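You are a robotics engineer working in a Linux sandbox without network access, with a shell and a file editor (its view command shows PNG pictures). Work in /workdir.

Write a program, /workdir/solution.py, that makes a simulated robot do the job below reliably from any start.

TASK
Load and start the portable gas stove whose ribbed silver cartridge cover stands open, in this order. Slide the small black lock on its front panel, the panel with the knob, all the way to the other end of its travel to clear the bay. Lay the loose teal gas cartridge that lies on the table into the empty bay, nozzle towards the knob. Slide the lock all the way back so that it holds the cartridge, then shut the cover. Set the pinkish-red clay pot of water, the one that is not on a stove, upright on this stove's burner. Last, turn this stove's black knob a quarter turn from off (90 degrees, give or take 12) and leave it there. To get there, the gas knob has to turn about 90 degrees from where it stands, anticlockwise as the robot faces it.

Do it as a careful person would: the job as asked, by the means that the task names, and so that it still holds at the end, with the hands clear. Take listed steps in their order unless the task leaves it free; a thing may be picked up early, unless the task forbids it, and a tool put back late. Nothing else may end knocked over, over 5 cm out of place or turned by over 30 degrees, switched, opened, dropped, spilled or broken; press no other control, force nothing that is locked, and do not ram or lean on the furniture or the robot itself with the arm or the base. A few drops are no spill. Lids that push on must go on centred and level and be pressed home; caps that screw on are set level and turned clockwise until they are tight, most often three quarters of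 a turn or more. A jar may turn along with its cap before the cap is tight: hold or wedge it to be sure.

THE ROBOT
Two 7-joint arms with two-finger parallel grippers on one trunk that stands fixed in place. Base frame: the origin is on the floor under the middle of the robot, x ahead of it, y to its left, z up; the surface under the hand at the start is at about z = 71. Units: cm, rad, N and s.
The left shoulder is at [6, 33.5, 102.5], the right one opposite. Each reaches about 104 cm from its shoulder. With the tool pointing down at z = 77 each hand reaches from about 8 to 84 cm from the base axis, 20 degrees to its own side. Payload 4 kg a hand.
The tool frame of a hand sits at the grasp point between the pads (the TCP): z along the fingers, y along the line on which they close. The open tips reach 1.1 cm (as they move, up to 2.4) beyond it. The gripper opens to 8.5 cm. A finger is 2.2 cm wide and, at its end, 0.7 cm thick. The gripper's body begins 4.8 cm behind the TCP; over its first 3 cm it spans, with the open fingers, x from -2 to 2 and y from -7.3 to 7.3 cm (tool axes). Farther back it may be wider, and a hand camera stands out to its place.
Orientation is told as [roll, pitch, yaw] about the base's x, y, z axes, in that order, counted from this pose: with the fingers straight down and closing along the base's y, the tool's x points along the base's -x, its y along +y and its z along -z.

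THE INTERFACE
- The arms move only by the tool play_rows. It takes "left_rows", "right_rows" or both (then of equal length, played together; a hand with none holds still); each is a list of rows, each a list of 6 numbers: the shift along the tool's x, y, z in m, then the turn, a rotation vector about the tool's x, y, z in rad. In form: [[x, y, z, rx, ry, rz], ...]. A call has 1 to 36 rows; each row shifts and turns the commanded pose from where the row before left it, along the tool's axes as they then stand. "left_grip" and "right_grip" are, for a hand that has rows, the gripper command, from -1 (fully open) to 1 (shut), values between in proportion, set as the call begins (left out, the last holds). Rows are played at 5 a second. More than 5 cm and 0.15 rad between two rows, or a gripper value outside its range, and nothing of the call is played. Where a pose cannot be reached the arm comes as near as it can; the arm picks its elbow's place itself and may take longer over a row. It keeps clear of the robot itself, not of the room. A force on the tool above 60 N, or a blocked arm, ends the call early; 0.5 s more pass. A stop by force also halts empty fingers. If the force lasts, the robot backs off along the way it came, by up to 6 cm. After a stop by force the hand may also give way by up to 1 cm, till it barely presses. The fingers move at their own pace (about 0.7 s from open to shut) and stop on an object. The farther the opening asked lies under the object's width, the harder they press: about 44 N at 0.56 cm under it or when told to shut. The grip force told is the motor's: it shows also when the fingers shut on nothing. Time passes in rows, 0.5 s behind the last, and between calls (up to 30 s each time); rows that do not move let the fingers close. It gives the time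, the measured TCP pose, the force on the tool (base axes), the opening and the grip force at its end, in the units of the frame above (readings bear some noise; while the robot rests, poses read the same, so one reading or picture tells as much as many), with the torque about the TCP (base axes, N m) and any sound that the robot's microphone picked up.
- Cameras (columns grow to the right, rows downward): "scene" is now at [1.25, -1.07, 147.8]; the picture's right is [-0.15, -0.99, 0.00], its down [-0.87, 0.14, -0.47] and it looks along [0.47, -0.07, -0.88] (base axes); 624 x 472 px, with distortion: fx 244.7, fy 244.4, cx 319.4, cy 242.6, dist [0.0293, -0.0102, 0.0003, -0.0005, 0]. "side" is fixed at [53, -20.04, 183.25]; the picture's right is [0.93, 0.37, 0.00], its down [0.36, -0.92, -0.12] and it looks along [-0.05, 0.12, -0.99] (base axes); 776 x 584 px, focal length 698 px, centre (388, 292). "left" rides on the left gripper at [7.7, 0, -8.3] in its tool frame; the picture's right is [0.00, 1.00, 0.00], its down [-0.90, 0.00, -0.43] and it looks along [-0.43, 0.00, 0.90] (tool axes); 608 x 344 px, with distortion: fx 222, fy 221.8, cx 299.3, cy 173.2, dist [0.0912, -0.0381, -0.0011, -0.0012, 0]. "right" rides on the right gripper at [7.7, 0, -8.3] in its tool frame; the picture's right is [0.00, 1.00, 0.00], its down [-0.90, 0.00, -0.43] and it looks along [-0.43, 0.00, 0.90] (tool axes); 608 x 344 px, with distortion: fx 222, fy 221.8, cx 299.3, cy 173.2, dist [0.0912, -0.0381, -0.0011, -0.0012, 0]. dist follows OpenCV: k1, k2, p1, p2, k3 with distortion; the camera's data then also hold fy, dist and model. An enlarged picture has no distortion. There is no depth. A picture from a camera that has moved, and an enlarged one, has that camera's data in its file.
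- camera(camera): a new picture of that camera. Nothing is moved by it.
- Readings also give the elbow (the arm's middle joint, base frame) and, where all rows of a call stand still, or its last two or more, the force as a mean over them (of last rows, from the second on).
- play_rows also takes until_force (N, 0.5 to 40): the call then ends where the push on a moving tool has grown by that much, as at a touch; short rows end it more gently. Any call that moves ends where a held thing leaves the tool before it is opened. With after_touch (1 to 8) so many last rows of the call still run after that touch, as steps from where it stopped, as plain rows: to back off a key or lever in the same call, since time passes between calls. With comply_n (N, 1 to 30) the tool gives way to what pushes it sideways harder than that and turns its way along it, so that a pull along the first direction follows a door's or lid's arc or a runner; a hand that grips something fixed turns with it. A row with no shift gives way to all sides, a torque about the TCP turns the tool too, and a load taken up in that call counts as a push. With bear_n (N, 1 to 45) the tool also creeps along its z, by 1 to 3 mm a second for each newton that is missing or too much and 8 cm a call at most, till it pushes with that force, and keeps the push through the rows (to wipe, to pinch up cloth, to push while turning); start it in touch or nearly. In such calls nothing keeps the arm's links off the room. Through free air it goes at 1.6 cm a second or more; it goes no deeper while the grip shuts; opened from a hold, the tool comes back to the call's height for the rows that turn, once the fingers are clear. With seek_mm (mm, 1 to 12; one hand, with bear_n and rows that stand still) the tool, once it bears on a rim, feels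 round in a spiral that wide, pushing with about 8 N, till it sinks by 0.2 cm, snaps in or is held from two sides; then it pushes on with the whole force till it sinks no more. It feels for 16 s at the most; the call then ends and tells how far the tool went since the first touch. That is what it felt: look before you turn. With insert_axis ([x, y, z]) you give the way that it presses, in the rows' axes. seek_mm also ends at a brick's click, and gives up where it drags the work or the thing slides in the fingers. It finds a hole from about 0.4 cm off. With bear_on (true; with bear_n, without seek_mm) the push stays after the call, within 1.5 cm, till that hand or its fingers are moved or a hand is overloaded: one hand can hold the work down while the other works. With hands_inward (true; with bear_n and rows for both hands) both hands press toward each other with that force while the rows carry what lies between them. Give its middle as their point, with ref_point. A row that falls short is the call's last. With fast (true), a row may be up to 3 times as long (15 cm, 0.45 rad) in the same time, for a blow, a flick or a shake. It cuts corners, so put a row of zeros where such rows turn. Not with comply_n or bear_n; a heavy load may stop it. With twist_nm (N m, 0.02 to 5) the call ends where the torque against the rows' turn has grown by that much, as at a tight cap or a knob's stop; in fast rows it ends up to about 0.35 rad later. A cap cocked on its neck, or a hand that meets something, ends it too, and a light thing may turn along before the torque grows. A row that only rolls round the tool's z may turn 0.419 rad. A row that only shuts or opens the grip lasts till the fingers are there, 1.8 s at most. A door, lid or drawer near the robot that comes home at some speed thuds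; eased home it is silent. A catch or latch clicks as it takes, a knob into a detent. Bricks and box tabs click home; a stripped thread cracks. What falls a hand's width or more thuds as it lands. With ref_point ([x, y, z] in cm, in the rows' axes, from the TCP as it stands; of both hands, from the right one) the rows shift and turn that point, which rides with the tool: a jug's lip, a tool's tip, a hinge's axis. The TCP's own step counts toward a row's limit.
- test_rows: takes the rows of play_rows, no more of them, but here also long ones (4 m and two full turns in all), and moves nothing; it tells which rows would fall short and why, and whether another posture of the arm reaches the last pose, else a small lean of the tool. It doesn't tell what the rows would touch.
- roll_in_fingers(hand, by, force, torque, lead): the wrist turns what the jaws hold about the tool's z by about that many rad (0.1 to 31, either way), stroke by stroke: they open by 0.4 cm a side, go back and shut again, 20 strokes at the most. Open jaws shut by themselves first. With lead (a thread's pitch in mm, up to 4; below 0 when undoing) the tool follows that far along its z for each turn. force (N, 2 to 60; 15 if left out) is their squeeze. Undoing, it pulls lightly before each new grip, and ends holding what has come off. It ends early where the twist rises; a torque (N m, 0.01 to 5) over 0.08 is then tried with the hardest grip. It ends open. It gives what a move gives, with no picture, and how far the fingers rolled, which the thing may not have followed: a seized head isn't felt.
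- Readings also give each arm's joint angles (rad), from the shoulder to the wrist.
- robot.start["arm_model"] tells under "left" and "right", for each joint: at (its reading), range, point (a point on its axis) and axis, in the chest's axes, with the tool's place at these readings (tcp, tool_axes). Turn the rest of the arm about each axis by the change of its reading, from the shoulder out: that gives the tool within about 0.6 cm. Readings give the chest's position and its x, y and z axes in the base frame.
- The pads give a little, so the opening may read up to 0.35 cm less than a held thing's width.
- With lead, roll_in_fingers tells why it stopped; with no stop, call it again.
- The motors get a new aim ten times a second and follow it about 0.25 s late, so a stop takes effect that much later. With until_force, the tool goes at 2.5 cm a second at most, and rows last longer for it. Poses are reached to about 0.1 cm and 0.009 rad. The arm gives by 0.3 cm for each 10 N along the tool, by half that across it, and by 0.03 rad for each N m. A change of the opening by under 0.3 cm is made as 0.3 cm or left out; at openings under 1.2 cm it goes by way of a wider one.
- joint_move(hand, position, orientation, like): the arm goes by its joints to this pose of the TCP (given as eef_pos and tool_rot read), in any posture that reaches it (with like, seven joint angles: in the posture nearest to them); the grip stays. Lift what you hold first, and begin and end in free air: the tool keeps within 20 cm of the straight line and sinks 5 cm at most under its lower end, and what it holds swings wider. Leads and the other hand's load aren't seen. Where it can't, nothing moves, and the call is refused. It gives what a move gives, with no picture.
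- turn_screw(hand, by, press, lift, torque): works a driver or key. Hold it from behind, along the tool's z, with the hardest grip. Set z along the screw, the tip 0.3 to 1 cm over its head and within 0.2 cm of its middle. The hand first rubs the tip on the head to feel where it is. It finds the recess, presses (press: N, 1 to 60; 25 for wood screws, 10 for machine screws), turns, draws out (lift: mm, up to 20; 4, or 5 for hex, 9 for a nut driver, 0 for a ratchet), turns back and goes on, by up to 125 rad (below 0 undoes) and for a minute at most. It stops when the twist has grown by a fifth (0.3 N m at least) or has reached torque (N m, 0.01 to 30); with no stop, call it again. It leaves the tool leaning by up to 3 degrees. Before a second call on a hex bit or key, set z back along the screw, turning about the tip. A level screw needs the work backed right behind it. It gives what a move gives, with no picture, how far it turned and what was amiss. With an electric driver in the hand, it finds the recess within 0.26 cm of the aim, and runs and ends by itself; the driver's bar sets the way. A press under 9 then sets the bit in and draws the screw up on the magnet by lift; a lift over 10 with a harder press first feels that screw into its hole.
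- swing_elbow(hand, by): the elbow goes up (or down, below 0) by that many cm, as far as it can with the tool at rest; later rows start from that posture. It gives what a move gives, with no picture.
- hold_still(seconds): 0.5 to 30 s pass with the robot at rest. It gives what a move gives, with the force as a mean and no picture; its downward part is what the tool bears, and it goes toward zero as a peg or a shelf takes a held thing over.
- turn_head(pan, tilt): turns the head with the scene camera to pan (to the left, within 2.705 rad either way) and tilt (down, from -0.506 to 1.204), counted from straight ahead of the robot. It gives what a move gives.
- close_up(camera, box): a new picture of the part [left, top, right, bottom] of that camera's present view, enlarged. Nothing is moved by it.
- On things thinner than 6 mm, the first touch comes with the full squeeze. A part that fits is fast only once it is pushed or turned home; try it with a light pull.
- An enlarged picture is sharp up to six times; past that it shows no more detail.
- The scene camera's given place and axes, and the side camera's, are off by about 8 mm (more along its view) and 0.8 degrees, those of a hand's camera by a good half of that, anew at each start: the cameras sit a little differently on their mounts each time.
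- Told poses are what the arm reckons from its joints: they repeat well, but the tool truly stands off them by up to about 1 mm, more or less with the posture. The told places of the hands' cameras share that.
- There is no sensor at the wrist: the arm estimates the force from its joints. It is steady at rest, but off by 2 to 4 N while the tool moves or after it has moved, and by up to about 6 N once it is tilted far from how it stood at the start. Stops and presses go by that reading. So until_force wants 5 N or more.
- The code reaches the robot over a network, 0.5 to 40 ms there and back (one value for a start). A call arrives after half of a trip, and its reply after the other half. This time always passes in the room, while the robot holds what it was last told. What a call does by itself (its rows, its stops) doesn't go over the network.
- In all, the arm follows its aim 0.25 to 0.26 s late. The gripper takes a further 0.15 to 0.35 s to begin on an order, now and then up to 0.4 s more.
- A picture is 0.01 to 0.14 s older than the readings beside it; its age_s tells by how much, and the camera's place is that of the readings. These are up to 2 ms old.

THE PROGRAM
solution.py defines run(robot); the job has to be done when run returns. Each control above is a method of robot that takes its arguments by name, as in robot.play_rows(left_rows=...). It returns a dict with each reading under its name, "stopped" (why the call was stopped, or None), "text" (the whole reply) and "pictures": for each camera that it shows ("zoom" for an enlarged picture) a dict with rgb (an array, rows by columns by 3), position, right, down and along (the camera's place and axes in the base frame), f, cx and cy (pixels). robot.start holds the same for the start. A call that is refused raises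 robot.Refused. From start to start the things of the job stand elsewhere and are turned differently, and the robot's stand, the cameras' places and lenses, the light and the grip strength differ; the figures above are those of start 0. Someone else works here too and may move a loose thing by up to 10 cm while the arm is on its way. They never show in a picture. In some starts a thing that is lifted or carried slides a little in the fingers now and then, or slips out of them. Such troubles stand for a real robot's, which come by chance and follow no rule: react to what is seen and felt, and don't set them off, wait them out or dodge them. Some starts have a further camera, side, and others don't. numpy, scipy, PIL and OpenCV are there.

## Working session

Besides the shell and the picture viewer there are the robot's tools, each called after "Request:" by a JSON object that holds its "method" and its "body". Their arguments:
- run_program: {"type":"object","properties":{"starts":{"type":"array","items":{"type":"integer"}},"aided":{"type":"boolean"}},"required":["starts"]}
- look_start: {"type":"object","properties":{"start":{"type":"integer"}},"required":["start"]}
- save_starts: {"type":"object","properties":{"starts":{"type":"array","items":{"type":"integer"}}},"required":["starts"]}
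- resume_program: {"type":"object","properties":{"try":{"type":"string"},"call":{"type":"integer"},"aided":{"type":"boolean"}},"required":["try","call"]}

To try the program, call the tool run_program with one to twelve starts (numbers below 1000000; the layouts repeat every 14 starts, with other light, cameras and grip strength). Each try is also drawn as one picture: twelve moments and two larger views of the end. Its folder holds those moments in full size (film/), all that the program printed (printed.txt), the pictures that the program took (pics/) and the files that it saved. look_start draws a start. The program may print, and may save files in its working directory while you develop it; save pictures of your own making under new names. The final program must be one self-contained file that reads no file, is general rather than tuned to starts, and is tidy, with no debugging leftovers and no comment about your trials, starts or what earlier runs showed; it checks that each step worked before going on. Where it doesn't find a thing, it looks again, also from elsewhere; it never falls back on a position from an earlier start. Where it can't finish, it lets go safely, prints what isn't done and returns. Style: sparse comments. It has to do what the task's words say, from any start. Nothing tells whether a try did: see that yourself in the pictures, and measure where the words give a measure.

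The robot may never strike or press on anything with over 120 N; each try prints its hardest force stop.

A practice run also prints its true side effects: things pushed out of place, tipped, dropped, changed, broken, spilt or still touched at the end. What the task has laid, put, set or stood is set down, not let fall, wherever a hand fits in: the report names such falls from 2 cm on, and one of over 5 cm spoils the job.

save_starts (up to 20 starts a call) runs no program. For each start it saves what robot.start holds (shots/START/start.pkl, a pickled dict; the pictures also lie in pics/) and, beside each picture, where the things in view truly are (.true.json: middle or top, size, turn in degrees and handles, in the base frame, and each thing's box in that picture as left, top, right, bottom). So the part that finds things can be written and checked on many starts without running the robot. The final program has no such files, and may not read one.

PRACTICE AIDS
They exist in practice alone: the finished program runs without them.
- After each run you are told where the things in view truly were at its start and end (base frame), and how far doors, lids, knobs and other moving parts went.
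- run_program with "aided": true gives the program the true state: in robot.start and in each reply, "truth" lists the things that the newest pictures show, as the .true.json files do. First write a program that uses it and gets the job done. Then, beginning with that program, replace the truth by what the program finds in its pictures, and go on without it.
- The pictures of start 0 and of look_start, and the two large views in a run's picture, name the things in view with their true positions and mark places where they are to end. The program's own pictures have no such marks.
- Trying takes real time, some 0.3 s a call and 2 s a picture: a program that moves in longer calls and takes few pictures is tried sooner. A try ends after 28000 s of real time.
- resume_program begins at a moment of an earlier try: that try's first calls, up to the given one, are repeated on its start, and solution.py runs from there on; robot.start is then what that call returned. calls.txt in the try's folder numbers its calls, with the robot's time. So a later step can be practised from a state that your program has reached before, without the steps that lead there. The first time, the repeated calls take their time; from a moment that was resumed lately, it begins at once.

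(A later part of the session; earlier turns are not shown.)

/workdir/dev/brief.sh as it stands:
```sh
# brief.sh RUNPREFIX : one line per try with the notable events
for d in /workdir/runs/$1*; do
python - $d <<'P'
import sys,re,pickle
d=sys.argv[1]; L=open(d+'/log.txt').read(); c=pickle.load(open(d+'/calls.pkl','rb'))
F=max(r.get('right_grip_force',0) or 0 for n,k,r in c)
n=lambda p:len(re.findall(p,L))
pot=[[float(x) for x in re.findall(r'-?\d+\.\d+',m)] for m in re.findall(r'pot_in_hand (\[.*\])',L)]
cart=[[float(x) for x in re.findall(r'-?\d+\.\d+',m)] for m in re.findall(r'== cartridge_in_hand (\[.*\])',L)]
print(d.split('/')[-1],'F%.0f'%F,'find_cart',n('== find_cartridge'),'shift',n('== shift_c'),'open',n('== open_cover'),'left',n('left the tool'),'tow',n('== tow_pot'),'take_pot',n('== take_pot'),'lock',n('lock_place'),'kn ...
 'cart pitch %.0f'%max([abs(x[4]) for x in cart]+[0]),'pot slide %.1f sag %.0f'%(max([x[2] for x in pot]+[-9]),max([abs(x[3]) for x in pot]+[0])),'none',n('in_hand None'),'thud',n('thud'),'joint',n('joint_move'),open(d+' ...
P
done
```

Request:
{"method": "run_program", "body": {"starts": [207,211,102,213,214,215,216,217], "aided": true}}

```text
start 207: the program ran to its end; ended at 300 s after 207 calls; force stops 0; side effects: none; picture: runs/050_start207/film.png
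truly, at the start (base frame, cm): cartridge lock middle [43.9, 6.1, 78.2], slid to 4.2 (shut 0.0, open 4.2); gas cartridge middle [52.8, -17.0, 74.2], turned -90.0 degrees; first stove cartridge bay top [51.1, 4.2, 72.9], turned -86.0 degrees; cartridge cover middle [51.8, -4.2, 77.3], turned to 100.0 degrees (shut 0.0, open 100.0); clay pot middle [90.4, -13.7, 74.5], turned -80.0 degrees; first stove burner top [48.7, 21.2, 80.9], turned -86.0 degrees; gas knob middle [36.0, 2.9, 76.1], turned to 0.0 degrees (shut 0.0, open 100.0); wind guard middle [48.7, 21.2, 80.9], turned -86.0 degrees; gas stove middle [49.0, 16.4, 76.0], turned -86.0 degrees; folded hand towel middle [46.1, 43.1, 72.2], its own corners [[36.7, 48.3, 71.3], [36.6, 47.5, 71.9], [35.7, 46.6, 72.4], [37.3, 48.3, 73.0]], 27% lying open
truly, at the end (base frame, cm): cartridge lock middle [43.9, 6.1, 78.2], slid to 4.2 (shut 0.0, open 4.2); gas cartridge middle [51.4, 4.6, 76.2], turned 95.0 degrees; first stove cartridge bay top [51.1, 4.2, 72.9], turned -86.0 degrees; cartridge cover middle [51.2, 2.7, 78.9], turned to -0.0 degrees (shut 0.0, open 100.0); clay pot middle [49.2, 21.4, 84.4], turned -72.0 degrees; first stove burner top [48.7, 21.2, 80.9], turned -86.0 degrees; gas knob middle [36.0, 2.9, 76.1], turned to 88.9 degrees (shut 0.0, open 100.0); wooden pestle middle [48.1, 67.2, 85.1], turned -100.0 degrees; folded hand towel middle [46.1, 43.1, 72.2], its own corners [[36.7, 48.3, 71.3], [36.6, 47.5, 71.9], [35.7, 46.6, 72.4], [37.3, 48.3, 73.0]], 27% lying open; wind guard middle [48.7, 21.2, 80.9], turned -86.0 degrees; wooden mortar middle [46.7, 70.4, 79.4], turned -50.0 degrees
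truly, parts that move: cartridge lock slides from 0 (shut) to 42 (open) mm: 42 at the start, -0 to 42 on the way, 42 at the end; cartridge cover turns from 0 (shut) to 100 (open) degrees: 100 at the start, -0 to 100 on the way, -0 at the end; gas knob turns from 0 (shut) to 100 (open) degrees: 0 at the start, 0 to 88.9 on the way, 88.9 at the end
Interrupted: stopped in row 7 (right hand): the held thing left the tool; the commanded pose is now the measured one
Interrupted: stopped in row 7 (right hand): the held thing left the tool; the commanded pose is now the measured one
Interrupted: stopped in row 8 (right hand): the held thing left the tool; the commanded pose is now the measured one
Done.

start 211: the program ran to its end; ended at 229 s after 150 calls; force stops 0; side effects: none; picture: runs/050_start211/film.png
truly, at the start (base frame, cm): cartridge lock middle [38.9, 11.1, 78.2], slid to 4.2 (shut 0.0, open 4.2); gas cartridge middle [47.8, -12.0, 74.2], turned -90.0 degrees; first stove cartridge bay top [46.1, 9.2, 72.9], turned -86.0 degrees; cartridge cover middle [46.8, 0.8, 77.3], turned to 100.0 degrees (shut 0.0, open 100.0); clay pot middle [84.1, -15.3, 74.5], turned 48.0 degrees; first stove burner top [43.7, 26.2, 80.9], turned -86.0 degrees; gas knob middle [31.0, 7.9, 76.1], turned to 0.0 degrees (shut 0.0, open 100.0); wind guard middle [43.7, 26.2, 80.9], turned -86.0 degrees; gas stove middle [44.0, 21.4, 76.0], turned -86.0 degrees; folded hand towel middle [41.1, 48.1, 72.2], its own corners [[31.7, 53.3, 71.3], [31.6, 52.5, 71.9], [30.7, 51.6, 72.4], [32.3, 53.3, 73.0]], 27% lying open
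truly, at the end (base frame, cm): cartridge lock middle [38.9, 11.1, 78.2], slid to 4.2 (shut 0.0, open 4.2); gas cartridge middle [46.2, 8.9, 76.1], turned -84.0 degrees; first stove cartridge bay top [46.1, 9.2, 72.9], turned -86.0 degrees; cartridge cover middle [46.2, 7.7, 78.9], turned to -0.0 degrees (shut 0.0, open 100.0); clay pot middle [43.9, 26.2, 84.4], turned 108.0 degrees; first stove burner top [43.7, 26.2, 80.9], turned -86.0 degrees; gas knob middle [31.0, 7.9, 76.1], turned to 91.1 degrees (shut 0.0, open 100.0); wind guard middle [43.7, 26.2, 80.9], turned -86.0 degrees; wooden pestle middle [43.1, 72.2, 85.1], turned -100.0 degrees; folded hand towel middle [41.1, 48.1, 72.2], its own corners [[31.7, 53.3, 71.3], [31.6, 52.5, 71.9], [30.7, 51.6, 72.4], [32.3, 53.3, 73.0]], 27% lying open; gas stove middle [44.0, 21.4, 76.0], turned -86.0 degrees
truly, parts that move: cartridge lock slides from 0 (shut) to 42 (open) mm: 42 at the start, -0 to 42 on the way, 42 at the end; cartridge cover turns from 0 (shut) to 100 (open) degrees: 100 at the start, -0 to 100 on the way, -0 at the end; gas knob turns from 0 (shut) to 100 (open) degrees: 0 at the start, 0 to 91.1 on the way, 91.1 at the end
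Done.

start 102: the program ran to its end; ended at 243 s after 171 calls; force stops 0; side effects: none; picture: runs/050_start102/film.png
truly, at the start (base frame, cm): cartridge lock middle [43.9, 6.1, 78.2], slid to 4.2 (shut 0.0, open 4.2); gas cartridge middle [52.9, -17.0, 74.2], turned -90.0 degrees; first stove cartridge bay top [51.1, 4.2, 72.9], turned -85.0 degrees; cartridge cover middle [51.8, -4.2, 77.3], turned to 100.0 degrees (shut 0.0, open 100.0); clay pot middle [90.9, -0.3, 74.5], turned -78.0 degrees; first stove burner top [48.7, 21.2, 80.9], turned -85.0 degrees; gas knob middle [36.0, 2.9, 76.1], turned to 0.0 degrees (shut 0.0, open 100.0); wind guard middle [48.7, 21.2, 80.9], turned -85.0 degrees; gas stove middle [49.0, 16.4, 76.0], turned -85.0 degrees; folded hand towel middle [46.1, 43.1, 72.2], its own corners [[36.7, 48.3, 71.3], [36.6, 47.5, 71.9], [35.7, 46.6, 72.4], [37.3, 48.4, 73.0]], 27% lying open
truly, at the end (base frame, cm): cartridge lock middle [43.9, 6.1, 78.2], slid to 4.2 (shut 0.0, open 4.2); gas cartridge middle [51.0, 4.5, 76.2], turned -85.0 degrees; first stove cartridge bay top [51.1, 4.2, 72.9], turned -85.0 degrees; cartridge cover middle [51.2, 2.7, 78.9], turned to -0.0 degrees (shut 0.0, open 100.0); clay pot middle [48.8, 21.4, 84.4], turned -62.0 degrees; first stove burner top [48.7, 21.2, 80.9], turned -85.0 degrees; gas knob middle [36.0, 2.9, 76.1], turned to 90.0 degrees (shut 0.0, open 100.0); wooden pestle middle [48.1, 67.2, 85.1], turned -100.0 degrees; folded hand towel middle [46.1, 43.1, 72.2], its own corners [[36.7, 48.3, 71.3], [36.6, 47.5, 71.9], [35.7, 46.6, 72.4], [37.3, 48.4, 73.0]], 27% lying open; wind guard middle [48.7, 21.2, 80.9], turned -85.0 degrees; wooden mortar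 middle [46.7, 70.4, 79.4], turned -50.0 degrees
truly, parts that move: cartridge lock slides from 0 (shut) to 42 (open) mm: 42 at the start, -0 to 42 on the way, 42 at the end; cartridge cover turns from 0 (shut) to 100 (open) degrees: 100 at the start, -0 to 100 on the way, -0 at the end; gas knob turns from 0 (shut) to 100 (open) degrees: 0 at the start, 0 to 90.1 on the way, 90 at the end
Interrupted: stopped in row 4 (right hand): the held thing left the tool; the commanded pose is now the measured one
Done.

start 213: the program ran to its end; ended at 195 s after 134 calls; force stops 0; side effects: none; picture: runs/050_start213/film.png
truly, at the start (base frame, cm): cartridge lock middle [38.9, 11.1, 78.2], slid to 4.2 (shut 0.0, open 4.2); gas cartridge middle [47.8, -12.0, 74.2], turned -90.0 degrees; first stove cartridge bay top [46.1, 9.2, 72.9], turned -86.0 degrees; cartridge cover middle [46.8, 0.8, 77.3], turned to 100.0 degrees (shut 0.0, open 100.0); clay pot middle [80.1, -14.2, 74.5], turned -83.0 degrees; first stove burner top [43.7, 26.2, 80.9], turned -86.0 degrees; gas knob middle [31.0, 7.9, 76.1], turned to 0.0 degrees (shut 0.0, open 100.0); wind guard middle [43.7, 26.2, 80.9], turned -86.0 degrees; gas stove middle [44.0, 21.4, 76.0], turned -86.0 degrees; folded hand towel middle [41.1, 48.1, 72.2], its own corners [[31.7, 53.3, 71.3], [31.6, 52.5, 71.9], [30.7, 51.6, 72.4], [32.3, 53.3, 73.0]], 27% lying open
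truly, at the end (base frame, cm): cartridge lock middle [38.9, 11.1, 78.2], slid to 4.2 (shut 0.0, open 4.2); gas cartridge middle [45.9, 9.6, 76.2], turned -85.0 degrees; first stove cartridge bay top [46.1, 9.2, 72.9], turned -86.0 degrees; cartridge cover middle [46.2, 7.7, 78.9], turned to -0.0 degrees (shut 0.0, open 100.0); clay pot middle [43.8, 26.2, 84.4], turned -71.0 degrees; first stove burner top [43.7, 26.2, 80.9], turned -86.0 degrees; gas knob middle [31.0, 7.9, 76.1], turned to 91.7 degrees (shut 0.0, open 100.0); wind guard middle [43.7, 26.2, 80.9], turned -86.0 degrees; wooden pestle middle [43.1, 72.2, 85.1], turned -100.0 degrees; folded hand towel middle [41.1, 48.1, 72.2], its own corners [[31.7, 53.3, 71.3], [31.6, 52.5, 71.9], [30.7, 51.6, 72.4], [32.3, 53.3, 73.0]], 27% lying open; gas stove middle [44.0, 21.4, 76.0], turned -86.0 degrees
truly, parts that move: cartridge lock slides from 0 (shut) to 42 (open) mm: 42 at the start, -0 to 42 on the way, 42 at the end; cartridge cover turns from 0 (shut) to 100 (open) degrees: 100 at the start, -0 to 100 on the way, -0 at the end; gas knob turns from 0 (shut) to 100 (open) degrees: 0 at the start, 0 to 91.7 on the way, 91.7 at the end
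Done.

start 214: the program ran to its end; ended at 230 s after 162 calls; force stops 0; side effects: none; picture: runs/050_start214/film.png
truly, at the start (base frame, cm): cartridge lock middle [43.9, 6.1, 78.2], slid to 4.2 (shut 0.0, open 4.2); gas cartridge middle [52.8, -17.0, 74.2], turned -90.0 degrees; first stove cartridge bay top [51.1, 4.2, 72.9], turned -86.0 degrees; cartridge cover middle [51.8, -4.2, 77.3], turned to 100.0 degrees (shut 0.0, open 100.0); clay pot middle [90.9, -0.3, 74.5], turned -78.0 degrees; first stove burner top [48.7, 21.2, 80.9], turned -86.0 degrees; gas knob middle [36.0, 2.9, 76.1], turned to 0.0 degrees (shut 0.0, open 100.0); wind guard middle [48.7, 21.2, 80.9], turned -86.0 degrees; gas stove middle [49.0, 16.4, 76.0], turned -86.0 degrees; folded hand towel middle [46.1, 43.1, 72.2], its own corners [[36.7, 48.3, 71.3], [36.6, 47.5, 71.9], [35.7, 46.6, 72.4], [37.3, 48.3, 73.0]], 27% lying open
truly, at the end (base frame, cm): cartridge lock middle [43.9, 6.1, 78.2], slid to 4.2 (shut 0.0, open 4.2); gas cartridge middle [50.9, 4.5, 76.2], turned -85.0 degrees; first stove cartridge bay top [51.1, 4.2, 72.9], turned -86.0 degrees; cartridge cover middle [51.2, 2.7, 78.9], turned to -0.0 degrees (shut 0.0, open 100.0); clay pot middle [48.9, 21.4, 84.4], turned -63.0 degrees; first stove burner top [48.7, 21.2, 80.9], turned -86.0 degrees; gas knob middle [36.0, 2.9, 76.1], turned to 91.6 degrees (shut 0.0, open 100.0); wooden pestle middle [48.1, 67.2, 85.1], turned -100.0 degrees; folded hand towel middle [46.1, 43.1, 72.2], its own corners [[36.7, 48.3, 71.3], [36.6, 47.5, 71.9], [35.7, 46.6, 72.4], [37.3, 48.3, 73.0]], 27% lying open; wind guard middle [48.7, 21.2, 80.9], turned -86.0 degrees; wooden mortar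 middle [46.7, 70.4, 79.4], turned -50.0 degrees
truly, parts that move: cartridge lock slides from 0 (shut) to 42 (open) mm: 42 at the start, -0 to 42 on the way, 42 at the end; cartridge cover turns from 0 (shut) to 100 (open) degrees: 100 at the start, -0 to 100 on the way, -0 at the end; gas knob turns from 0 (shut) to 100 (open) degrees: 0 at the start, 0 to 91.6 on the way, 91.6 at the end
Done.

start 215: the program ran to its end; ended at 220 s after 154 calls; force stops 0; side effects: none; picture: runs/050_start215/film.png
truly, at the start (base frame, cm): cartridge lock middle [43.9, 1.1, 78.2], slid to 4.2 (shut 0.0, open 4.2); gas cartridge middle [52.8, -22.0, 74.2], turned -90.0 degrees; first stove cartridge bay top [51.1, -0.8, 72.9], turned -86.0 degrees; cartridge cover middle [51.8, -9.2, 77.3], turned to 100.0 degrees (shut 0.0, open 100.0); clay pot middle [89.8, -7.0, 74.5], turned -174.0 degrees; first stove burner top [48.7, 16.2, 80.9], turned -86.0 degrees; gas knob middle [36.0, -2.1, 76.1], turned to 0.0 degrees (shut 0.0, open 100.0); wind guard middle [48.7, 16.2, 80.9], turned -86.0 degrees; gas stove middle [49.0, 11.4, 76.0], turned -86.0 degrees; folded hand towel middle [46.1, 38.1, 72.2], its own corners [[36.7, 43.3, 71.3], [36.6, 42.5, 71.9], [35.7, 41.6, 72.4], [37.3, 43.3, 73.0]], 27% lying open
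truly, at the end (base frame, cm): cartridge lock middle [43.9, 1.1, 78.2], slid to 4.2 (shut 0.0, open 4.2); gas cartridge middle [50.8, -0.4, 76.2], turned -85.0 degrees; first stove cartridge bay top [51.1, -0.8, 72.9], turned -86.0 degrees; cartridge cover middle [51.2, -2.3, 78.9], turned to -0.0 degrees (shut 0.0, open 100.0); clay pot middle [49.1, 16.5, 84.4], turned 173.0 degrees; first stove burner top [48.7, 16.2, 80.9], turned -86.0 degrees; gas knob middle [36.0, -2.1, 76.1], turned to 90.8 degrees (shut 0.0, open 100.0); wooden pestle middle [48.1, 62.2, 85.1], turned -100.0 degrees; wooden mortar middle [46.7, 65.4, 79.4], turned -50.0 degrees; folded hand towel middle [46.1, 38.1, 72.2], its own corners [[36.7, 43.3, 71.3], [36.6, 42.5, 71.9], [35.7, 41.6, 72.4], [37.3, 43.3, 73.0]], 27% lying open; chopping board middle [48.1, 62.5, 72.9], turned -90.0 degrees; wind guard middle [48.7, 16.2, 80.9], turned -86.0 degrees
truly, parts that move: cartridge lock slides from 0 (shut) to 42 (open) mm: 42 at the start, -0 to 42 on the way, 42 at the end; cartridge cover turns from 0 (shut) to 100 (open) degrees: 100 at the start, -0 to 100 on the way, -0 at the end; gas knob turns from 0 (shut) to 100 (open) degrees: 0 at the start, 0 to 90.8 on the way, 90.8 at the end
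Done.

start 216: the program ran to its end; ended at 219 s after 150 calls; force stops 0; side effects: none; picture: runs/050_start216/film.png
truly, at the start (base frame, cm): cartridge lock middle [43.9, 11.1, 78.2], slid to 4.2 (shut 0.0, open 4.2); gas cartridge middle [52.9, -12.0, 74.2], turned -90.0 degrees; first stove cartridge bay top [51.1, 9.2, 72.9], turned -85.0 degrees; cartridge cover middle [51.8, 0.8, 77.3], turned to 100.0 degrees (shut 0.0, open 100.0); clay pot middle [88.4, -17.5, 74.5], turned -151.0 degrees; first stove burner top [48.7, 26.2, 80.9], turned -85.0 degrees; gas knob middle [36.0, 7.9, 76.1], turned to 0.0 degrees (shut 0.0, open 100.0); wind guard middle [48.7, 26.2, 80.9], turned -85.0 degrees; gas stove middle [49.0, 21.4, 76.0], turned -85.0 degrees; folded hand towel middle [46.1, 48.1, 72.2], its own corners [[36.7, 53.3, 71.3], [36.6, 52.5, 71.9], [35.7, 51.6, 72.4], [37.3, 53.4, 73.0]], 27% lying open
truly, at the end (base frame, cm): cartridge lock middle [43.9, 11.1, 78.2], slid to 4.2 (shut 0.0, open 4.2); gas cartridge middle [51.0, 9.0, 76.2], turned -84.0 degrees; first stove cartridge bay top [51.1, 9.2, 72.9], turned -85.0 degrees; cartridge cover middle [51.2, 7.8, 78.9], turned to -0.0 degrees (shut 0.0, open 100.0); clay pot middle [48.8, 26.2, 84.4], turned -166.0 degrees; first stove burner top [48.7, 26.2, 80.9], turned -85.0 degrees; gas knob middle [36.0, 7.9, 76.1], turned to 91.8 degrees (shut 0.0, open 100.0); wind guard middle [48.7, 26.2, 80.9], turned -85.0 degrees; wooden pestle middle [48.1, 72.2, 85.1], turned -100.0 degrees; folded hand towel middle [46.1, 48.1, 72.2], its own corners [[36.7, 53.3, 71.3], [36.6, 52.5, 71.9], [35.7, 51.6, 72.4], [37.3, 53.4, 73.0]], 27% lying open; gas stove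 middle [49.0, 21.4, 76.0], turned -85.0 degrees
truly, parts that move: cartridge lock slides from 0 (shut) to 42 (open) mm: 42 at the start, -0 to 42 on the way, 42 at the end; cartridge cover turns from 0 (shut) to 100 (open) degrees: 100 at the start, -0 to 100 on the way, -0 at the end; gas knob turns from 0 (shut) to 100 (open) degrees: 0 at the start, 0 to 91.8 on the way, 91.8 at the end
Done.

start 217: the program ran to its end; ended at 227 s after 154 calls; force stops 0; side effects: none; picture: runs/050_start217/film.png
truly, at the start (base frame, cm): cartridge lock middle [43.9, 6.1, 78.2], slid to 4.2 (shut 0.0, open 4.2); gas cartridge middle [52.8, -17.0, 74.2], turned -90.0 degrees; first stove cartridge bay top [51.1, 4.2, 72.9], turned -86.0 degrees; cartridge cover middle [51.8, -4.2, 77.3], turned to 100.0 degrees (shut 0.0, open 100.0); clay pot middle [91.0, -22.9, 74.5], turned -132.0 degrees; first stove burner top [48.7, 21.2, 80.9], turned -86.0 degrees; gas knob middle [36.0, 2.9, 76.1], turned to 0.0 degrees (shut 0.0, open 100.0); wind guard middle [48.7, 21.2, 80.9], turned -86.0 degrees; gas stove middle [49.0, 16.4, 76.0], turned -86.0 degrees; folded hand towel middle [46.1, 43.1, 72.2], its own corners [[36.7, 48.3, 71.3], [36.6, 47.5, 71.9], [35.7, 46.6, 72.4], [37.3, 48.3, 73.0]], 27% lying open
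truly, at the end (base frame, cm): cartridge lock middle [43.9, 6.1, 78.2], slid to 4.2 (shut 0.0, open 4.2); gas cartridge middle [50.8, 3.8, 76.2], turned -86.0 degrees; first stove cartridge bay top [51.1, 4.2, 72.9], turned -86.0 degrees; cartridge cover middle [51.2, 2.7, 78.9], turned to -0.0 degrees (shut 0.0, open 100.0); clay pot middle [48.7, 21.2, 84.4], turned -71.0 degrees; first stove burner top [48.7, 21.2, 80.9], turned -86.0 degrees; gas knob middle [36.0, 2.9, 76.1], turned to 90.7 degrees (shut 0.0, open 100.0); wooden pestle middle [48.1, 67.2, 85.1], turned -100.0 degrees; folded hand towel middle [46.1, 43.1, 72.2], its own corners [[36.7, 48.3, 71.3], [36.6, 47.5, 71.9], [35.7, 46.6, 72.4], [37.3, 48.3, 73.0]], 27% lying open; wind guard middle [48.7, 21.2, 80.9], turned -86.0 degrees; wooden mortar middle [46.7, 70.4, 79.4], turned -50.0 degrees
truly, parts that move: cartridge lock slides from 0 (shut) to 42 (open) mm: 42 at the start, -0 to 42 on the way, 42 at the end; cartridge cover turns from 0 (shut) to 100 (open) degrees: 100 at the start, -0 to 100 on the way, -0 at the end; gas knob turns from 0 (shut) to 100 (open) degrees: 0 at the start, 0 to 90.7 on the way, 90.7 at the end
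Done.
```

```bash
cd /workdir && sh dev/brief.sh 050
```

```text
050_start102 F22 find_cart 2 shift 0 open 0 left 1 tow 1 take_pot 2 lock 6 knob 1 cart pitch 29 pot slide 0.4 sag 1 none 0 thud 1 joint 0 Done.
050_start207 F24 find_cart 4 shift 0 open 0 left 3 tow 1 take_pot 2 lock 8 knob 1 cart pitch 1 pot slide 0.3 sag 3 none 0 thud 2 joint 0 Done.
050_start211 F21 find_cart 1 shift 0 open 0 left 0 tow 1 take_pot 2 lock 5 knob 1 cart pitch 2 pot slide 0.0 sag 0 none 0 thud 1 joint 0 Done.
050_start213 F30 find_cart 1 shift 0 open 0 left 0 tow 0 take_pot 1 lock 5 knob 1 cart pitch 1 pot slide -0.0 sag 1 none 0 thud 1 joint 0 Done.
050_start214 F43 find_cart 1 shift 0 open 0 left 0 tow 1 take_pot 2 lock 5 knob 1 cart pitch 2 pot slide -0.1 sag 2 none 0 thud 1 joint 0 Done.
050_start215 F44 find_cart 1 shift 0 open 0 left 0 tow 1 take_pot 2 lock 5 knob 1 cart pitch 2 pot slide 0.1 sag 1 none 0 thud 1 joint 0 Done.
050_start216 F39 find_cart 1 shift 0 open 0 left 0 tow 1 take_pot 2 lock 5 knob 1 cart pitch 0 pot slide 0.2 sag 1 none 0 thud 1 joint 0 Done.
050_start217 F38 find_cart 1 shift 0 open 0 left 0 tow 1 take_pot 2 lock 5 knob 1 cart pitch 1 pot slide -0.1 sag 1 none 0 thud 1 joint 0 Done.
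```

```bash
cd /workdir && ls && wc -l src/* && cat build.sh && cat src/a_see.py
```

```text
build.sh
dev
exp.sh
lg
pics
runs
shots
solution.py
src
start0
  439 src/a_see.py
  792 src/b_act.py
   55 src/z_dev.py
 1286 total
cd /workdir
if [ "$1" = final ]; then cat src/a_see.py src/b_act.py > solution.py; else cat src/a_see.py src/b_act.py src/z_dev.py > solution.py; fi
python -c "import solution" && wc -l solution.py
"""Load and light a portable gas stove with the right arm.

Lengths are in cm, angles in degrees, poses are 4x4 matrices.
Stove frame: origin on the table under the bay's centre line, level with the burner;
x from the front panel to the back, y from the bay to the burner, z up.
Cartridge frame: origin at its middle, x toward the nozzle.
Pot frame: origin under its foot, x through its ears.
"""
from collections import namedtuple
from contextlib import contextmanager
from itertools import chain, product

import cv2
import numpy as np
from numpy.linalg import inv, norm
from scipy.ndimage import gaussian_filter1d, map_coordinates
from scipy.optimize import least_squares
from scipy.spatial.transform import Rotation

TABLE_ABOUT = 71.0
GUARD_X, GUARD_Y, GUARD_TOP = (-13.0, 13.0), (4.86, 29.67), 13.28
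SIGN_X, SIGN_Y, SIGN_Z = -12.78, (11.66, 25.1), (2.85, 4.48)
RING, RING_RADIUS = (-13.12, 0.02, 5.13), 2.34
BURNER = (0.0, 17.2, 9.9)
BAY_MIDDLE = (1.06, 0.0, 5.15)
LOCK_HOLDING, LOCK_CLEAR = 5.45, 9.65
HINGE = (1.0, -4.17, 4.2)
COVER_TOP, COVER_OPEN = 8.9, 100
KNOB_HEIGHT, KNOB_FACE, KNOB_LENGTH = 5.13, -15.98, 4.6
CARTRIDGE_RADIUS, CARTRIDGE_HALF = 3.2, 10.15
LABEL_RADIUS, LABEL_ENDS = 3.3, (-6.91, 4.35)
POT_RADIUS, POT_RIM, EAR_REACH, EAR_HALF_ANGLE = 10.1, 7.0, 1.06, 26.5
POT_BELLY = [(7.5, 0.6), (8.3, 1.7), (9.05, 3.0), (9.6, 4.3)]
POT_LIP = [(10.14, 6.4), (10.08, 7.0)]
WIDE_OPEN = 8.52


# ---------------------------------------------------------------- poses

def at(x=0.0, y=0.0, z=0.0):
    pose = np.eye(4)
    pose[:3, 3] = x, y, z
    return pose


def turn(axes, degrees):
    pose = np.eye(4)
    pose[:3, :3] = Rotation.from_euler(axes, degrees, degrees=True).as_matrix()
    return pose


def nudge(change):
    pose = at(*change[:3])
    pose[:3, :3] = cv2.Rodrigues(np.radians(change[3:]))[0]
    return pose


def moved(pose, points):
    return np.asarray(points, float) @ pose[:3, :3].T + pose[:3, 3]


def distance(a, b):
    return norm(a[:3, 3] - b[:3, 3])


def angle_between(a, b):
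    return np.degrees(Rotation.from_matrix(a[:3, :3].T @ b[:3, :3]).magnitude())


def heading(direction):
    return np.degrees(np.arctan2(direction[1], direction[0]))


def grid(xs, ys, zs):
    return np.stack(np.meshgrid(xs, ys, zs, indexing="ij"), -1).astype(float)


def fingertip(opening):
    """How far the tips reach beyond the TCP; the fingers swing on 5.7 cm links."""
    return np.sqrt(5.715 ** 2 - (opening / 2 - 0.5) ** 2) - 3.2


DOWN = turn("y", 180)
PAD_SIDE = at(1.1) @ turn("xz", [90, 90])


# ---------------------------------------------------------------- pictures

def colour_map(rgb, name):
    """About 1 where the picture has the named colour and 0 where it has not."""
    r, g, b = np.moveaxis(rgb.astype(np.float32), -1, 0)
    total = r + g + b + 40
    usual = np.median(total)
    if name == "dark":
        return 1.5 - total / (0.5 * usual)
    if name == "grey":
        return (b - 0.5 * r) / (0.12 * usual)
    if name == "orange":
        return (r - b) / (0.2 * usual)
    if name == "blue":
        return ((b - r) / total - 0.08) / 0.15
    if name == "flame":
        return (b - r) / (0.25 * usual)
    if name in ("teal", "teal on white"):
        teal = cv2.morphologyEx((np.minimum(g, b) - r) / total / 0.15, cv2.MORPH_CLOSE, np.ones((5, 5)))
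        return teal if name == "teal" else np.maximum(teal, 0)
    return (np.minimum(r - g, 0.5 * (r - g) + 2 * (b - g)) / total - 0.02) / 0.1


class View:
    def __init__(self, picture, tool=None):
        self.rgb, self.tool = picture["rgb"], tool
        self.pose = at(*picture["position"])
        axes = np.column_stack([picture[key] for key in ("right", "down", "along")])
        self.pose[:3, :3] = Rotation.from_matrix(axes).as_matrix()
        self.focal = np.array([picture["f"], picture.get("fy", picture["f"])])
        self.centre = np.array([picture["cx"], picture["cy"]]) - 0.5
        self.lens = picture.get("dist", np.zeros(5))
        self.clear = np.zeros(self.rgb.shape[:2], np.uint8)
        self.clear[3:-3, 3:-3] = 1
        self.maps = {}

    def project(self, pose, points):
        local = moved(inv(self.pose) @ pose, points)
        x, y = np.moveaxis(local[..., :2] / np.maximum(local[..., 2:], 0.1), -1, 0).clip(-9, 9)
        k1, k2, p1, p2, k3 = self.lens
        r2 = np.minimum(x * x + y * y, 2.8)
        gain = 1 + r2 * (k1 + r2 * (k2 + r2 * k3))
        bent = [x * gain + 2 * p1 * x * y + p2 * (r2 + 2 * x * x),
                y * gain + 2 * p2 * x * y + p1 * (r2 + 2 * y * y)]
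        return np.stack(bent, -1) * self.focal + self.centre

    def correct(self, mount):
        self.pose = self.tool @ mount @ inv(self.tool) @ self.pose

    def hide_fingers(self, opening):
        half, tip = opening / 2, fingertip(opening)
        pad = [(half, tip), (half + 1.4, tip - 0.6), (half + 1.5, tip - 4.5), (half, tip - 4.5)]
        links = [(half - 0.2, tip - 4), (half + 3, tip - 4.2), (7.3, -6), (0, -6)]
        for side in (-1, 1):
            for outline, depth in ((pad, 1.3), (links, 2.0)):
                corners = [(x, side * y, z) for y, z in outline for x in (-depth, depth)]
                hull = cv2.convexHull(np.int32(self.project(self.tool, corners)))
                cv2.fillConvexPoly(self.clear, hull, 0)
        self.clear = cv2.erode(self.clear, np.ones((5, 5), np.uint8))

    def read(self, colour, pixels):
        """The colour's strength at these pixels; NaN where they are out of sight."""
        if colour not in self.maps:
            self.maps[colour] = colour_map(self.rgb, colour)
        where = [pixels[..., 1], pixels[..., 0]]
        seen = map_coordinates(self.clear, where, order=0) > 0
        return np.where(seen, map_coordinates(self.maps[colour], where, order=1), np.nan)

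    def sample(self, colour, pose, points):
        return self.read(colour, self.project(pose, points))


# ---------------------------------------------------------------- outlines

# The colour lies inside the edge, or along it where the edge is a thin stripe.
Edge = namedtuple("Edge", "points outward colour stripe", defaults=[False])


def polygon(corners, colour, spacing):
    corners = np.array(corners, float)
    edges = []
    for a, b in zip(corners, np.roll(corners, -1, 0)):
        count = max(2, round(norm(b - a) / spacing))
        points = np.linspace(a, b, count + 2)[1:-1]
        outward = (a + b) / 2 - corners.mean(0)
        edges.append(Edge(points, np.tile(outward / norm(outward), (count, 1)), colour))
    return edges


def around_x(angles):
    return np.column_stack([0 * angles, np.cos(angles), np.sin(angles)])


def around_z(degrees):
    return np.roll(around_x(np.radians(degrees)), -1, 1)


def pad_outline(opening):
    """The grey side faces of both pads, in the frame PAD_SIDE."""
    inner, outer = opening / 2 + 0.19, opening / 2 + 0.72
    base, tip = fingertip(opening) - 3.76, fingertip(opening) - 0.3
    corners = np.array([(inner, base, 0), (outer, base, 0), (outer, tip, 0), (inner, tip, 0)])
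    return [edge for side in (-1, 1) for edge in polygon(corners * [side, 1, 1], "grey", 0.2)]


def guard_outline(eye):
    """The wind guard's rim, where the eye sees the black inside of its walls."""
    (front, rear), (right, left) = GUARD_X, GUARD_Y
    corners = [(front, right), (rear, right), (rear, left), (front, left)]
    edges = polygon([(x, y, GUARD_TOP) for x, y in corners], "dark", 0.6)
    return [edge for edge in edges if (edge.points[0] - eye) @ edge.outward[0] > 2]


def stove_outline(eye):
    """From above, the wind guard's rim; from the front, the blue sign and the knob's ring."""
    if eye[0] > -24:
        return guard_outline(eye)
    (right, left), (low, high) = SIGN_Y, SIGN_Z
    sign = [(SIGN_X, right, low), (SIGN_X, left, low), (SIGN_X, left, high), (SIGN_X, right, high)]
    radial = around_x(np.arctan2(eye[2] - KNOB_HEIGHT, eye[1]) + np.linspace(-1.5, 1.5, 50))
    ring = Edge(RING_RADIUS * radial + RING, radial, "orange", True)
    return polygon(sign, "blue", 0.3)[1:] + [ring]


def facing_side(eye, shares):
    """Directions round the cartridge: 0 faces the eye, -1 and 1 are its flanks."""
    half = np.arccos(min(0.9, LABEL_RADIUS / norm(eye[1:])))
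    return around_x(np.arctan2(eye[2], eye[1]) + half * np.asarray(shares))


def label_ends(eye):
    arc = LABEL_RADIUS * facing_side(eye, np.linspace(-0.8, 0.8, 20))
    return [Edge(arc + (end, 0, 0), np.tile([np.sign(end), 0, 0], (20, 1)), "teal on white")
            for end in LABEL_ENDS]


def label_outline(eye):
    along = np.linspace(*LABEL_ENDS, 32)[1:-1, None] * [1, 0, 0]
    return label_ends(eye) + [Edge(along + LABEL_RADIUS * radial, np.tile(radial, (30, 1)), "teal")
                              for radial in facing_side(eye, (-1, 1))]


def pot_outline(eye):
    """In each direction round the pot's middle, the point of it that stands out farthest."""
    angles = np.arange(0.0, 360.0)
    off_ear = ((angles + 90) % 180 - 90) / EAR_HALF_ANGLE
    ears = EAR_REACH * np.maximum(1 - off_ear ** 2, 0)[:, None] ** 0.7
    rings = [around_z(angles) * radius + (0, 0, z) for radius, z in POT_BELLY]
    rings += [around_z(angles) * (radius + ears) + (0, 0, z) for radius, z in POT_LIP]
    points, middle = np.vstack(rings), np.array([0, 0, 4.0])
    rays = (points - eye) / norm(points - eye, axis=1, keepdims=True)
    side = np.cross(middle - eye, (0, 0, 1))
    up = np.cross(side, middle - eye) / norm(middle - eye)
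    sectors = np.degrees(np.arctan2(rays @ up, rays @ side)) // 3
    order = np.lexsort((rays @ (middle - eye), sectors))
    points = points[order[np.unique(sectors[order], return_index=True)[1]]]
    return [Edge(points, (points - middle) / POT_RADIUS, "red")]


def cover_outline(eye):
    """The red patches on the shut cover."""
    patches = [((-6.7, -4.1), (-1.4, 3.5)), ((3.5, 6.5), (-1.4, -0.2)), ((7.1, 10.6), (1.4, 3.5))]
    return [edge for (x0, x1), (y0, y1) in patches for edge in polygon(
        [(x, y, COVER_TOP) for x, y in ((x0, y0), (x1, y0), (x1, y1), (x0, y1))], "orange", 0.3)]


def mark_outline(eye):
    points = np.linspace((KNOB_FACE, 0, 0.8), (KNOB_FACE, 0, 1.8), 12)
    return [Edge(points, np.tile([0, 1, 0], (12, 1)), "orange", True)]


# ---------------------------------------------------------------- matching

def search(view, edges, frames, span, step, gap):
    """Slides a flat outline over each frame's xy plane; gives the best contrast and its pose."""
    points = np.vstack([edge.points for edge in edges])
    outward = np.vstack([edge.outward for edge in edges])
    middle = points.mean(0)
    size = int(np.abs(points - middle).max() / step + gap / step) + 2
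    kernel = np.zeros((2 * size + 1, 2 * size + 1), np.float32)
    for sign in (1, -1):
        cells = np.rint((points - middle - sign * gap * outward)[:, :2] / step).astype(int) + size
        np.add.at(kernel, tuple(cells.T), sign / len(points))
    ticks = step * np.arange(-int(span / step) - size, int(span / step) + size + 1)
    plane = grid(ticks, ticks, [0])[:, :, 0]
    best = (0.0, frames[0])
    for frame in frames:
        flat = np.nan_to_num(view.sample(edges[0].colour, frame, plane + middle)).clip(0, 1)
        score = cv2.filter2D(cv2.blur(flat, (3, 3)), -1, kernel)[size:-size, size:-size]
        i, j = np.unravel_index(score.argmax(), score.shape)
        if score[i, j] > best[0]:
            best = (score[i, j], frame @ at(ticks[i + size], ticks[j + size]))
    return best


def snap(view, pose, edge, reach):
    """Looks across an edge for its place in the picture: pixels, normals, found, in sight."""
    pixels = view.project(pose, edge.points)
    along = np.gradient(pixels, axis=0)
    along /= norm(along, axis=1, keepdims=True) + 1e-9
    across = along[:, ::-1] * [1, -1]
    outward = view.project(pose, edge.points + 0.1 * edge.outward) - pixels
    across *= np.sign((across * outward).sum(1, keepdims=True))
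    margin = 24 if edge.stripe else 12
    offsets = np.arange(-4 * reach - margin, 4 * reach + margin + 1) / 4
    scan = pixels[:, None] + offsets[:, None] * across[:, None]
    profile = np.mean([view.read(edge.colour, scan + k * along[:, None]) for k in (-1, 0, 1)], 0)
    if edge.stripe:
        strength = -130 * gaussian_filter1d(profile, 8, order=2, truncate=3, mode="nearest")
    else:
        strength = -12 * gaussian_filter1d(profile, 4, order=1, truncate=3, mode="nearest")
    strength, offsets = strength[:, margin:-margin], offsets[margin:-margin]
    in_sight = np.isfinite(strength[:, len(offsets) // 2])
    strength = np.nan_to_num(strength) * (1 - 0.4 * (offsets / reach) ** 2)
    peak = strength.argmax(1)
    found = in_sight & (strength.max(1) > 0.12) & (np.abs(offsets[peak]) < reach)
    return pixels + offsets[peak, None] * across, across, found, in_sight


def fit(sightings, place, spread, reaches=(8, 5, 3, 3)):
    """Adjusts the numbers that place(numbers, view) turns into a pose till the outlines match.

    sightings are (view, outline) pairs; spread tells how far from zero each number may lie.
    Gives the numbers and the share of the outline in sight that matches in the worst view.
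    """
    def misses(scaled):
        return [((view.project(place(scaled * spread, view), points) - pixels) * across).sum(1)
                for view, points, pixels, across in matches]

    def costs(scaled):
        return np.r_[reach / 4 * np.arctan(np.concatenate(misses(scaled)) * 4 / reach), scaled]

    scaled = np.zeros(len(spread))
    for reach in reaches:
        matches, in_sight = [], []
        for view, outline in sightings:
            pose = place(scaled * spread, view)
            snaps = [(edge.points, *snap(view, pose, edge, reach))
                     for edge in outline((inv(pose) @ view.pose)[:3, 3])]
            points, pixels, across, found, seen = map(np.concatenate, zip(*snaps))
            matches.append((view, points[found], pixels[found], across[found]))
            in_sight.append(max(seen.sum(), 20))
        scaled = least_squares(costs, scaled).x
    matching = [np.sum(np.abs(miss) < 1.5) for miss in misses(scaled)]
    return scaled * spread, min(np.divide(matching, in_sight))


def fit_pose(sightings, guess, spread, **options):
    change, support = fit(sightings, lambda change, view: guess @ nudge(change), spread, **options)
    return guess @ nudge(change), support


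def mount_by_pads(views, openings):
    """The hand camera's correction, in the tool frame, that lays the pads on their pictures."""
    tool = views[0].tool
    planes = [tool @ PAD_SIDE @ at(z=depth) for depth in np.arange(-1.8, 1.9, 0.1)]
    _, guess = search(views[0], pad_outline(openings[0]), planes, 2.2, 0.05, 0.13)
    sightings = [(view, lambda eye, opening=opening: pad_outline(opening))
                 for view, opening in zip(views, openings)]
    pads, support = fit_pose(sightings, guess, [1, 1, 1, 0.1, 0.1, 0.1], reaches=(4, 3, 2))
    return PAD_SIDE @ inv(pads) @ tool, support


def fit_stove_and_mount(views, guess):
    """The pads leave the camera's turn about them open; views of the level stove settle it."""
    def twist(change):
        return at(1.1) @ nudge([0, 0, 0, *change[4:]]) @ at(-1.1)

    def stove(change):
        return guess @ at(*change[:3]) @ turn("z", change[3])

    change, support = fit([(view, stove_outline) for view in views],
                          lambda change, view: view.tool @ inv(view.tool @ twist(change)) @ stove(change),
                          [1, 1, 1, 2, 0.2, 0.2, 0.2])
    return stove(change), twist(change), support


def spot_stove(view, near, span, yaws, eye=BURNER):
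    frames = [near @ at(y=BURNER[1]) @ turn("z", yaw) @ at(y=-BURNER[1]) for yaw in yaws]
    contrast, pose = search(view, guard_outline(eye), frames, span, 0.5, 0.9)
    return pose if contrast > 0.4 else None


def spot_cartridge(view, near, span):
    flat = [(LABEL_ENDS[0], -3.2, 0), (LABEL_ENDS[1], -3.2, 0),
            (LABEL_ENDS[1], 3.2, 0), (LABEL_ENDS[0], 3.2, 0)]
    frames = [at(*near) @ turn("z", yaw) for yaw in range(0, 180, 6)]
    contrast, pose = search(view, polygon(flat, "teal", 0.4), frames, span, 0.4, 0.9)
    return pose if contrast > 0.35 else None


def nozzle_forward(view, pose):
    """The label fits either way round; at the nozzle's end its white border is narrower."""
    def nozzle_there(way):
        arc = CARTRIDGE_RADIUS * facing_side((inv(way) @ view.pose)[:3, 3], np.linspace(-0.7, 0.7, 21))
        border, beyond = (view.sample("dark", way, [arc + (LABEL_ENDS[1] + x, 0, 0) for x in xs])
                          for xs in ((0.5, 0.7, 0.9), (1.6, 1.8, 2.0)))
        wood = view.sample("orange", way, grid(np.linspace(8.3, 9.4, 6), [-0.4, 0, 0.4], [0]))
        return np.percentile(np.nan_to_num(abs(border - beyond)), 60) - np.nan_to_num(wood, nan=0.5).mean()

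    return max(pose, pose @ at(sum(LABEL_ENDS)) @ turn("z", 180), key=nozzle_there)


def spot_pot(view, near, span):
    radial = around_z(np.arange(0, 360, 3))
    rim = Edge(POT_RADIUS * radial + (0, 0, POT_RIM), radial, "red")
    contrast, pose = search(view, [rim], [at(*near)], span, 0.4, 1.2)
    return pose if contrast > 0.55 else None


def cover_frame(angle):
    return at(*HINGE) @ turn("x", angle) @ inv(at(*HINGE))


def knob_frame(angle):
    return at(z=KNOB_HEIGHT) @ turn("x", -angle)


def lock_place(view, stove):
    """Where along the panel the lock's black tab stands out against the table, or None."""
    places = np.arange(LOCK_HOLDING - 0.6, LOCK_CLEAR + 0.6, 0.05)
    across = np.arange(-1.2, 1.21, 0.1)
    weights = np.where(np.abs(across) < 0.75, 1 / 15, -1 / 10)
    strip = grid([-14.7, -14.45, -14.2], across, [6.0])[:, :, 0]
    contrast = np.nan_to_num([view.sample("dark", stove @ at(y=y), strip).mean(0) @ weights
                              for y in places])
    return places[contrast.argmax()] if contrast.max() > 0.15 else None


def cover_angle(view, stove):
    """How far a nearly shut cover stands open, or None."""
    (angle,), support = fit([(view, cover_outline)], lambda x, view: stove @ cover_frame(x[0]), [5])
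    return angle if support > 0.5 else None


def knob_angle(view, stove):
    """The turn of the knob's orange mark from off, or None."""
    def contrast(angle):
        strip = grid([KNOB_FACE], [-0.4, 0, 0.4], np.linspace(0.8, 1.8, 8))[0]
        left, middle, right = view.sample("orange", stove @ knob_frame(angle), strip)
        return np.nan_to_num(middle - np.maximum(left, right)).mean()

    guess = max(range(-8, 110, 2), key=contrast)
    change, support = fit([(view, mark_outline)],
                          lambda x, view: stove @ knob_frame(guess + x[0]) @ at(y=x[1]),
                          [10, 0.2], reaches=(4, 3))
    return guess + change[0] if contrast(guess) > 0.15 and support > 0.45 else None


def flame_seen(view, stove):
    radial = around_z(np.arange(0, 360, 2))
    ring = [radial * radius + (0, BURNER[1], z) for radius in (3.5, 4, 4.5, 5) for z in (7.5, 8.2, 8.9)]
    return np.sum(view.sample("flame", stove, ring) > 0.5)
```

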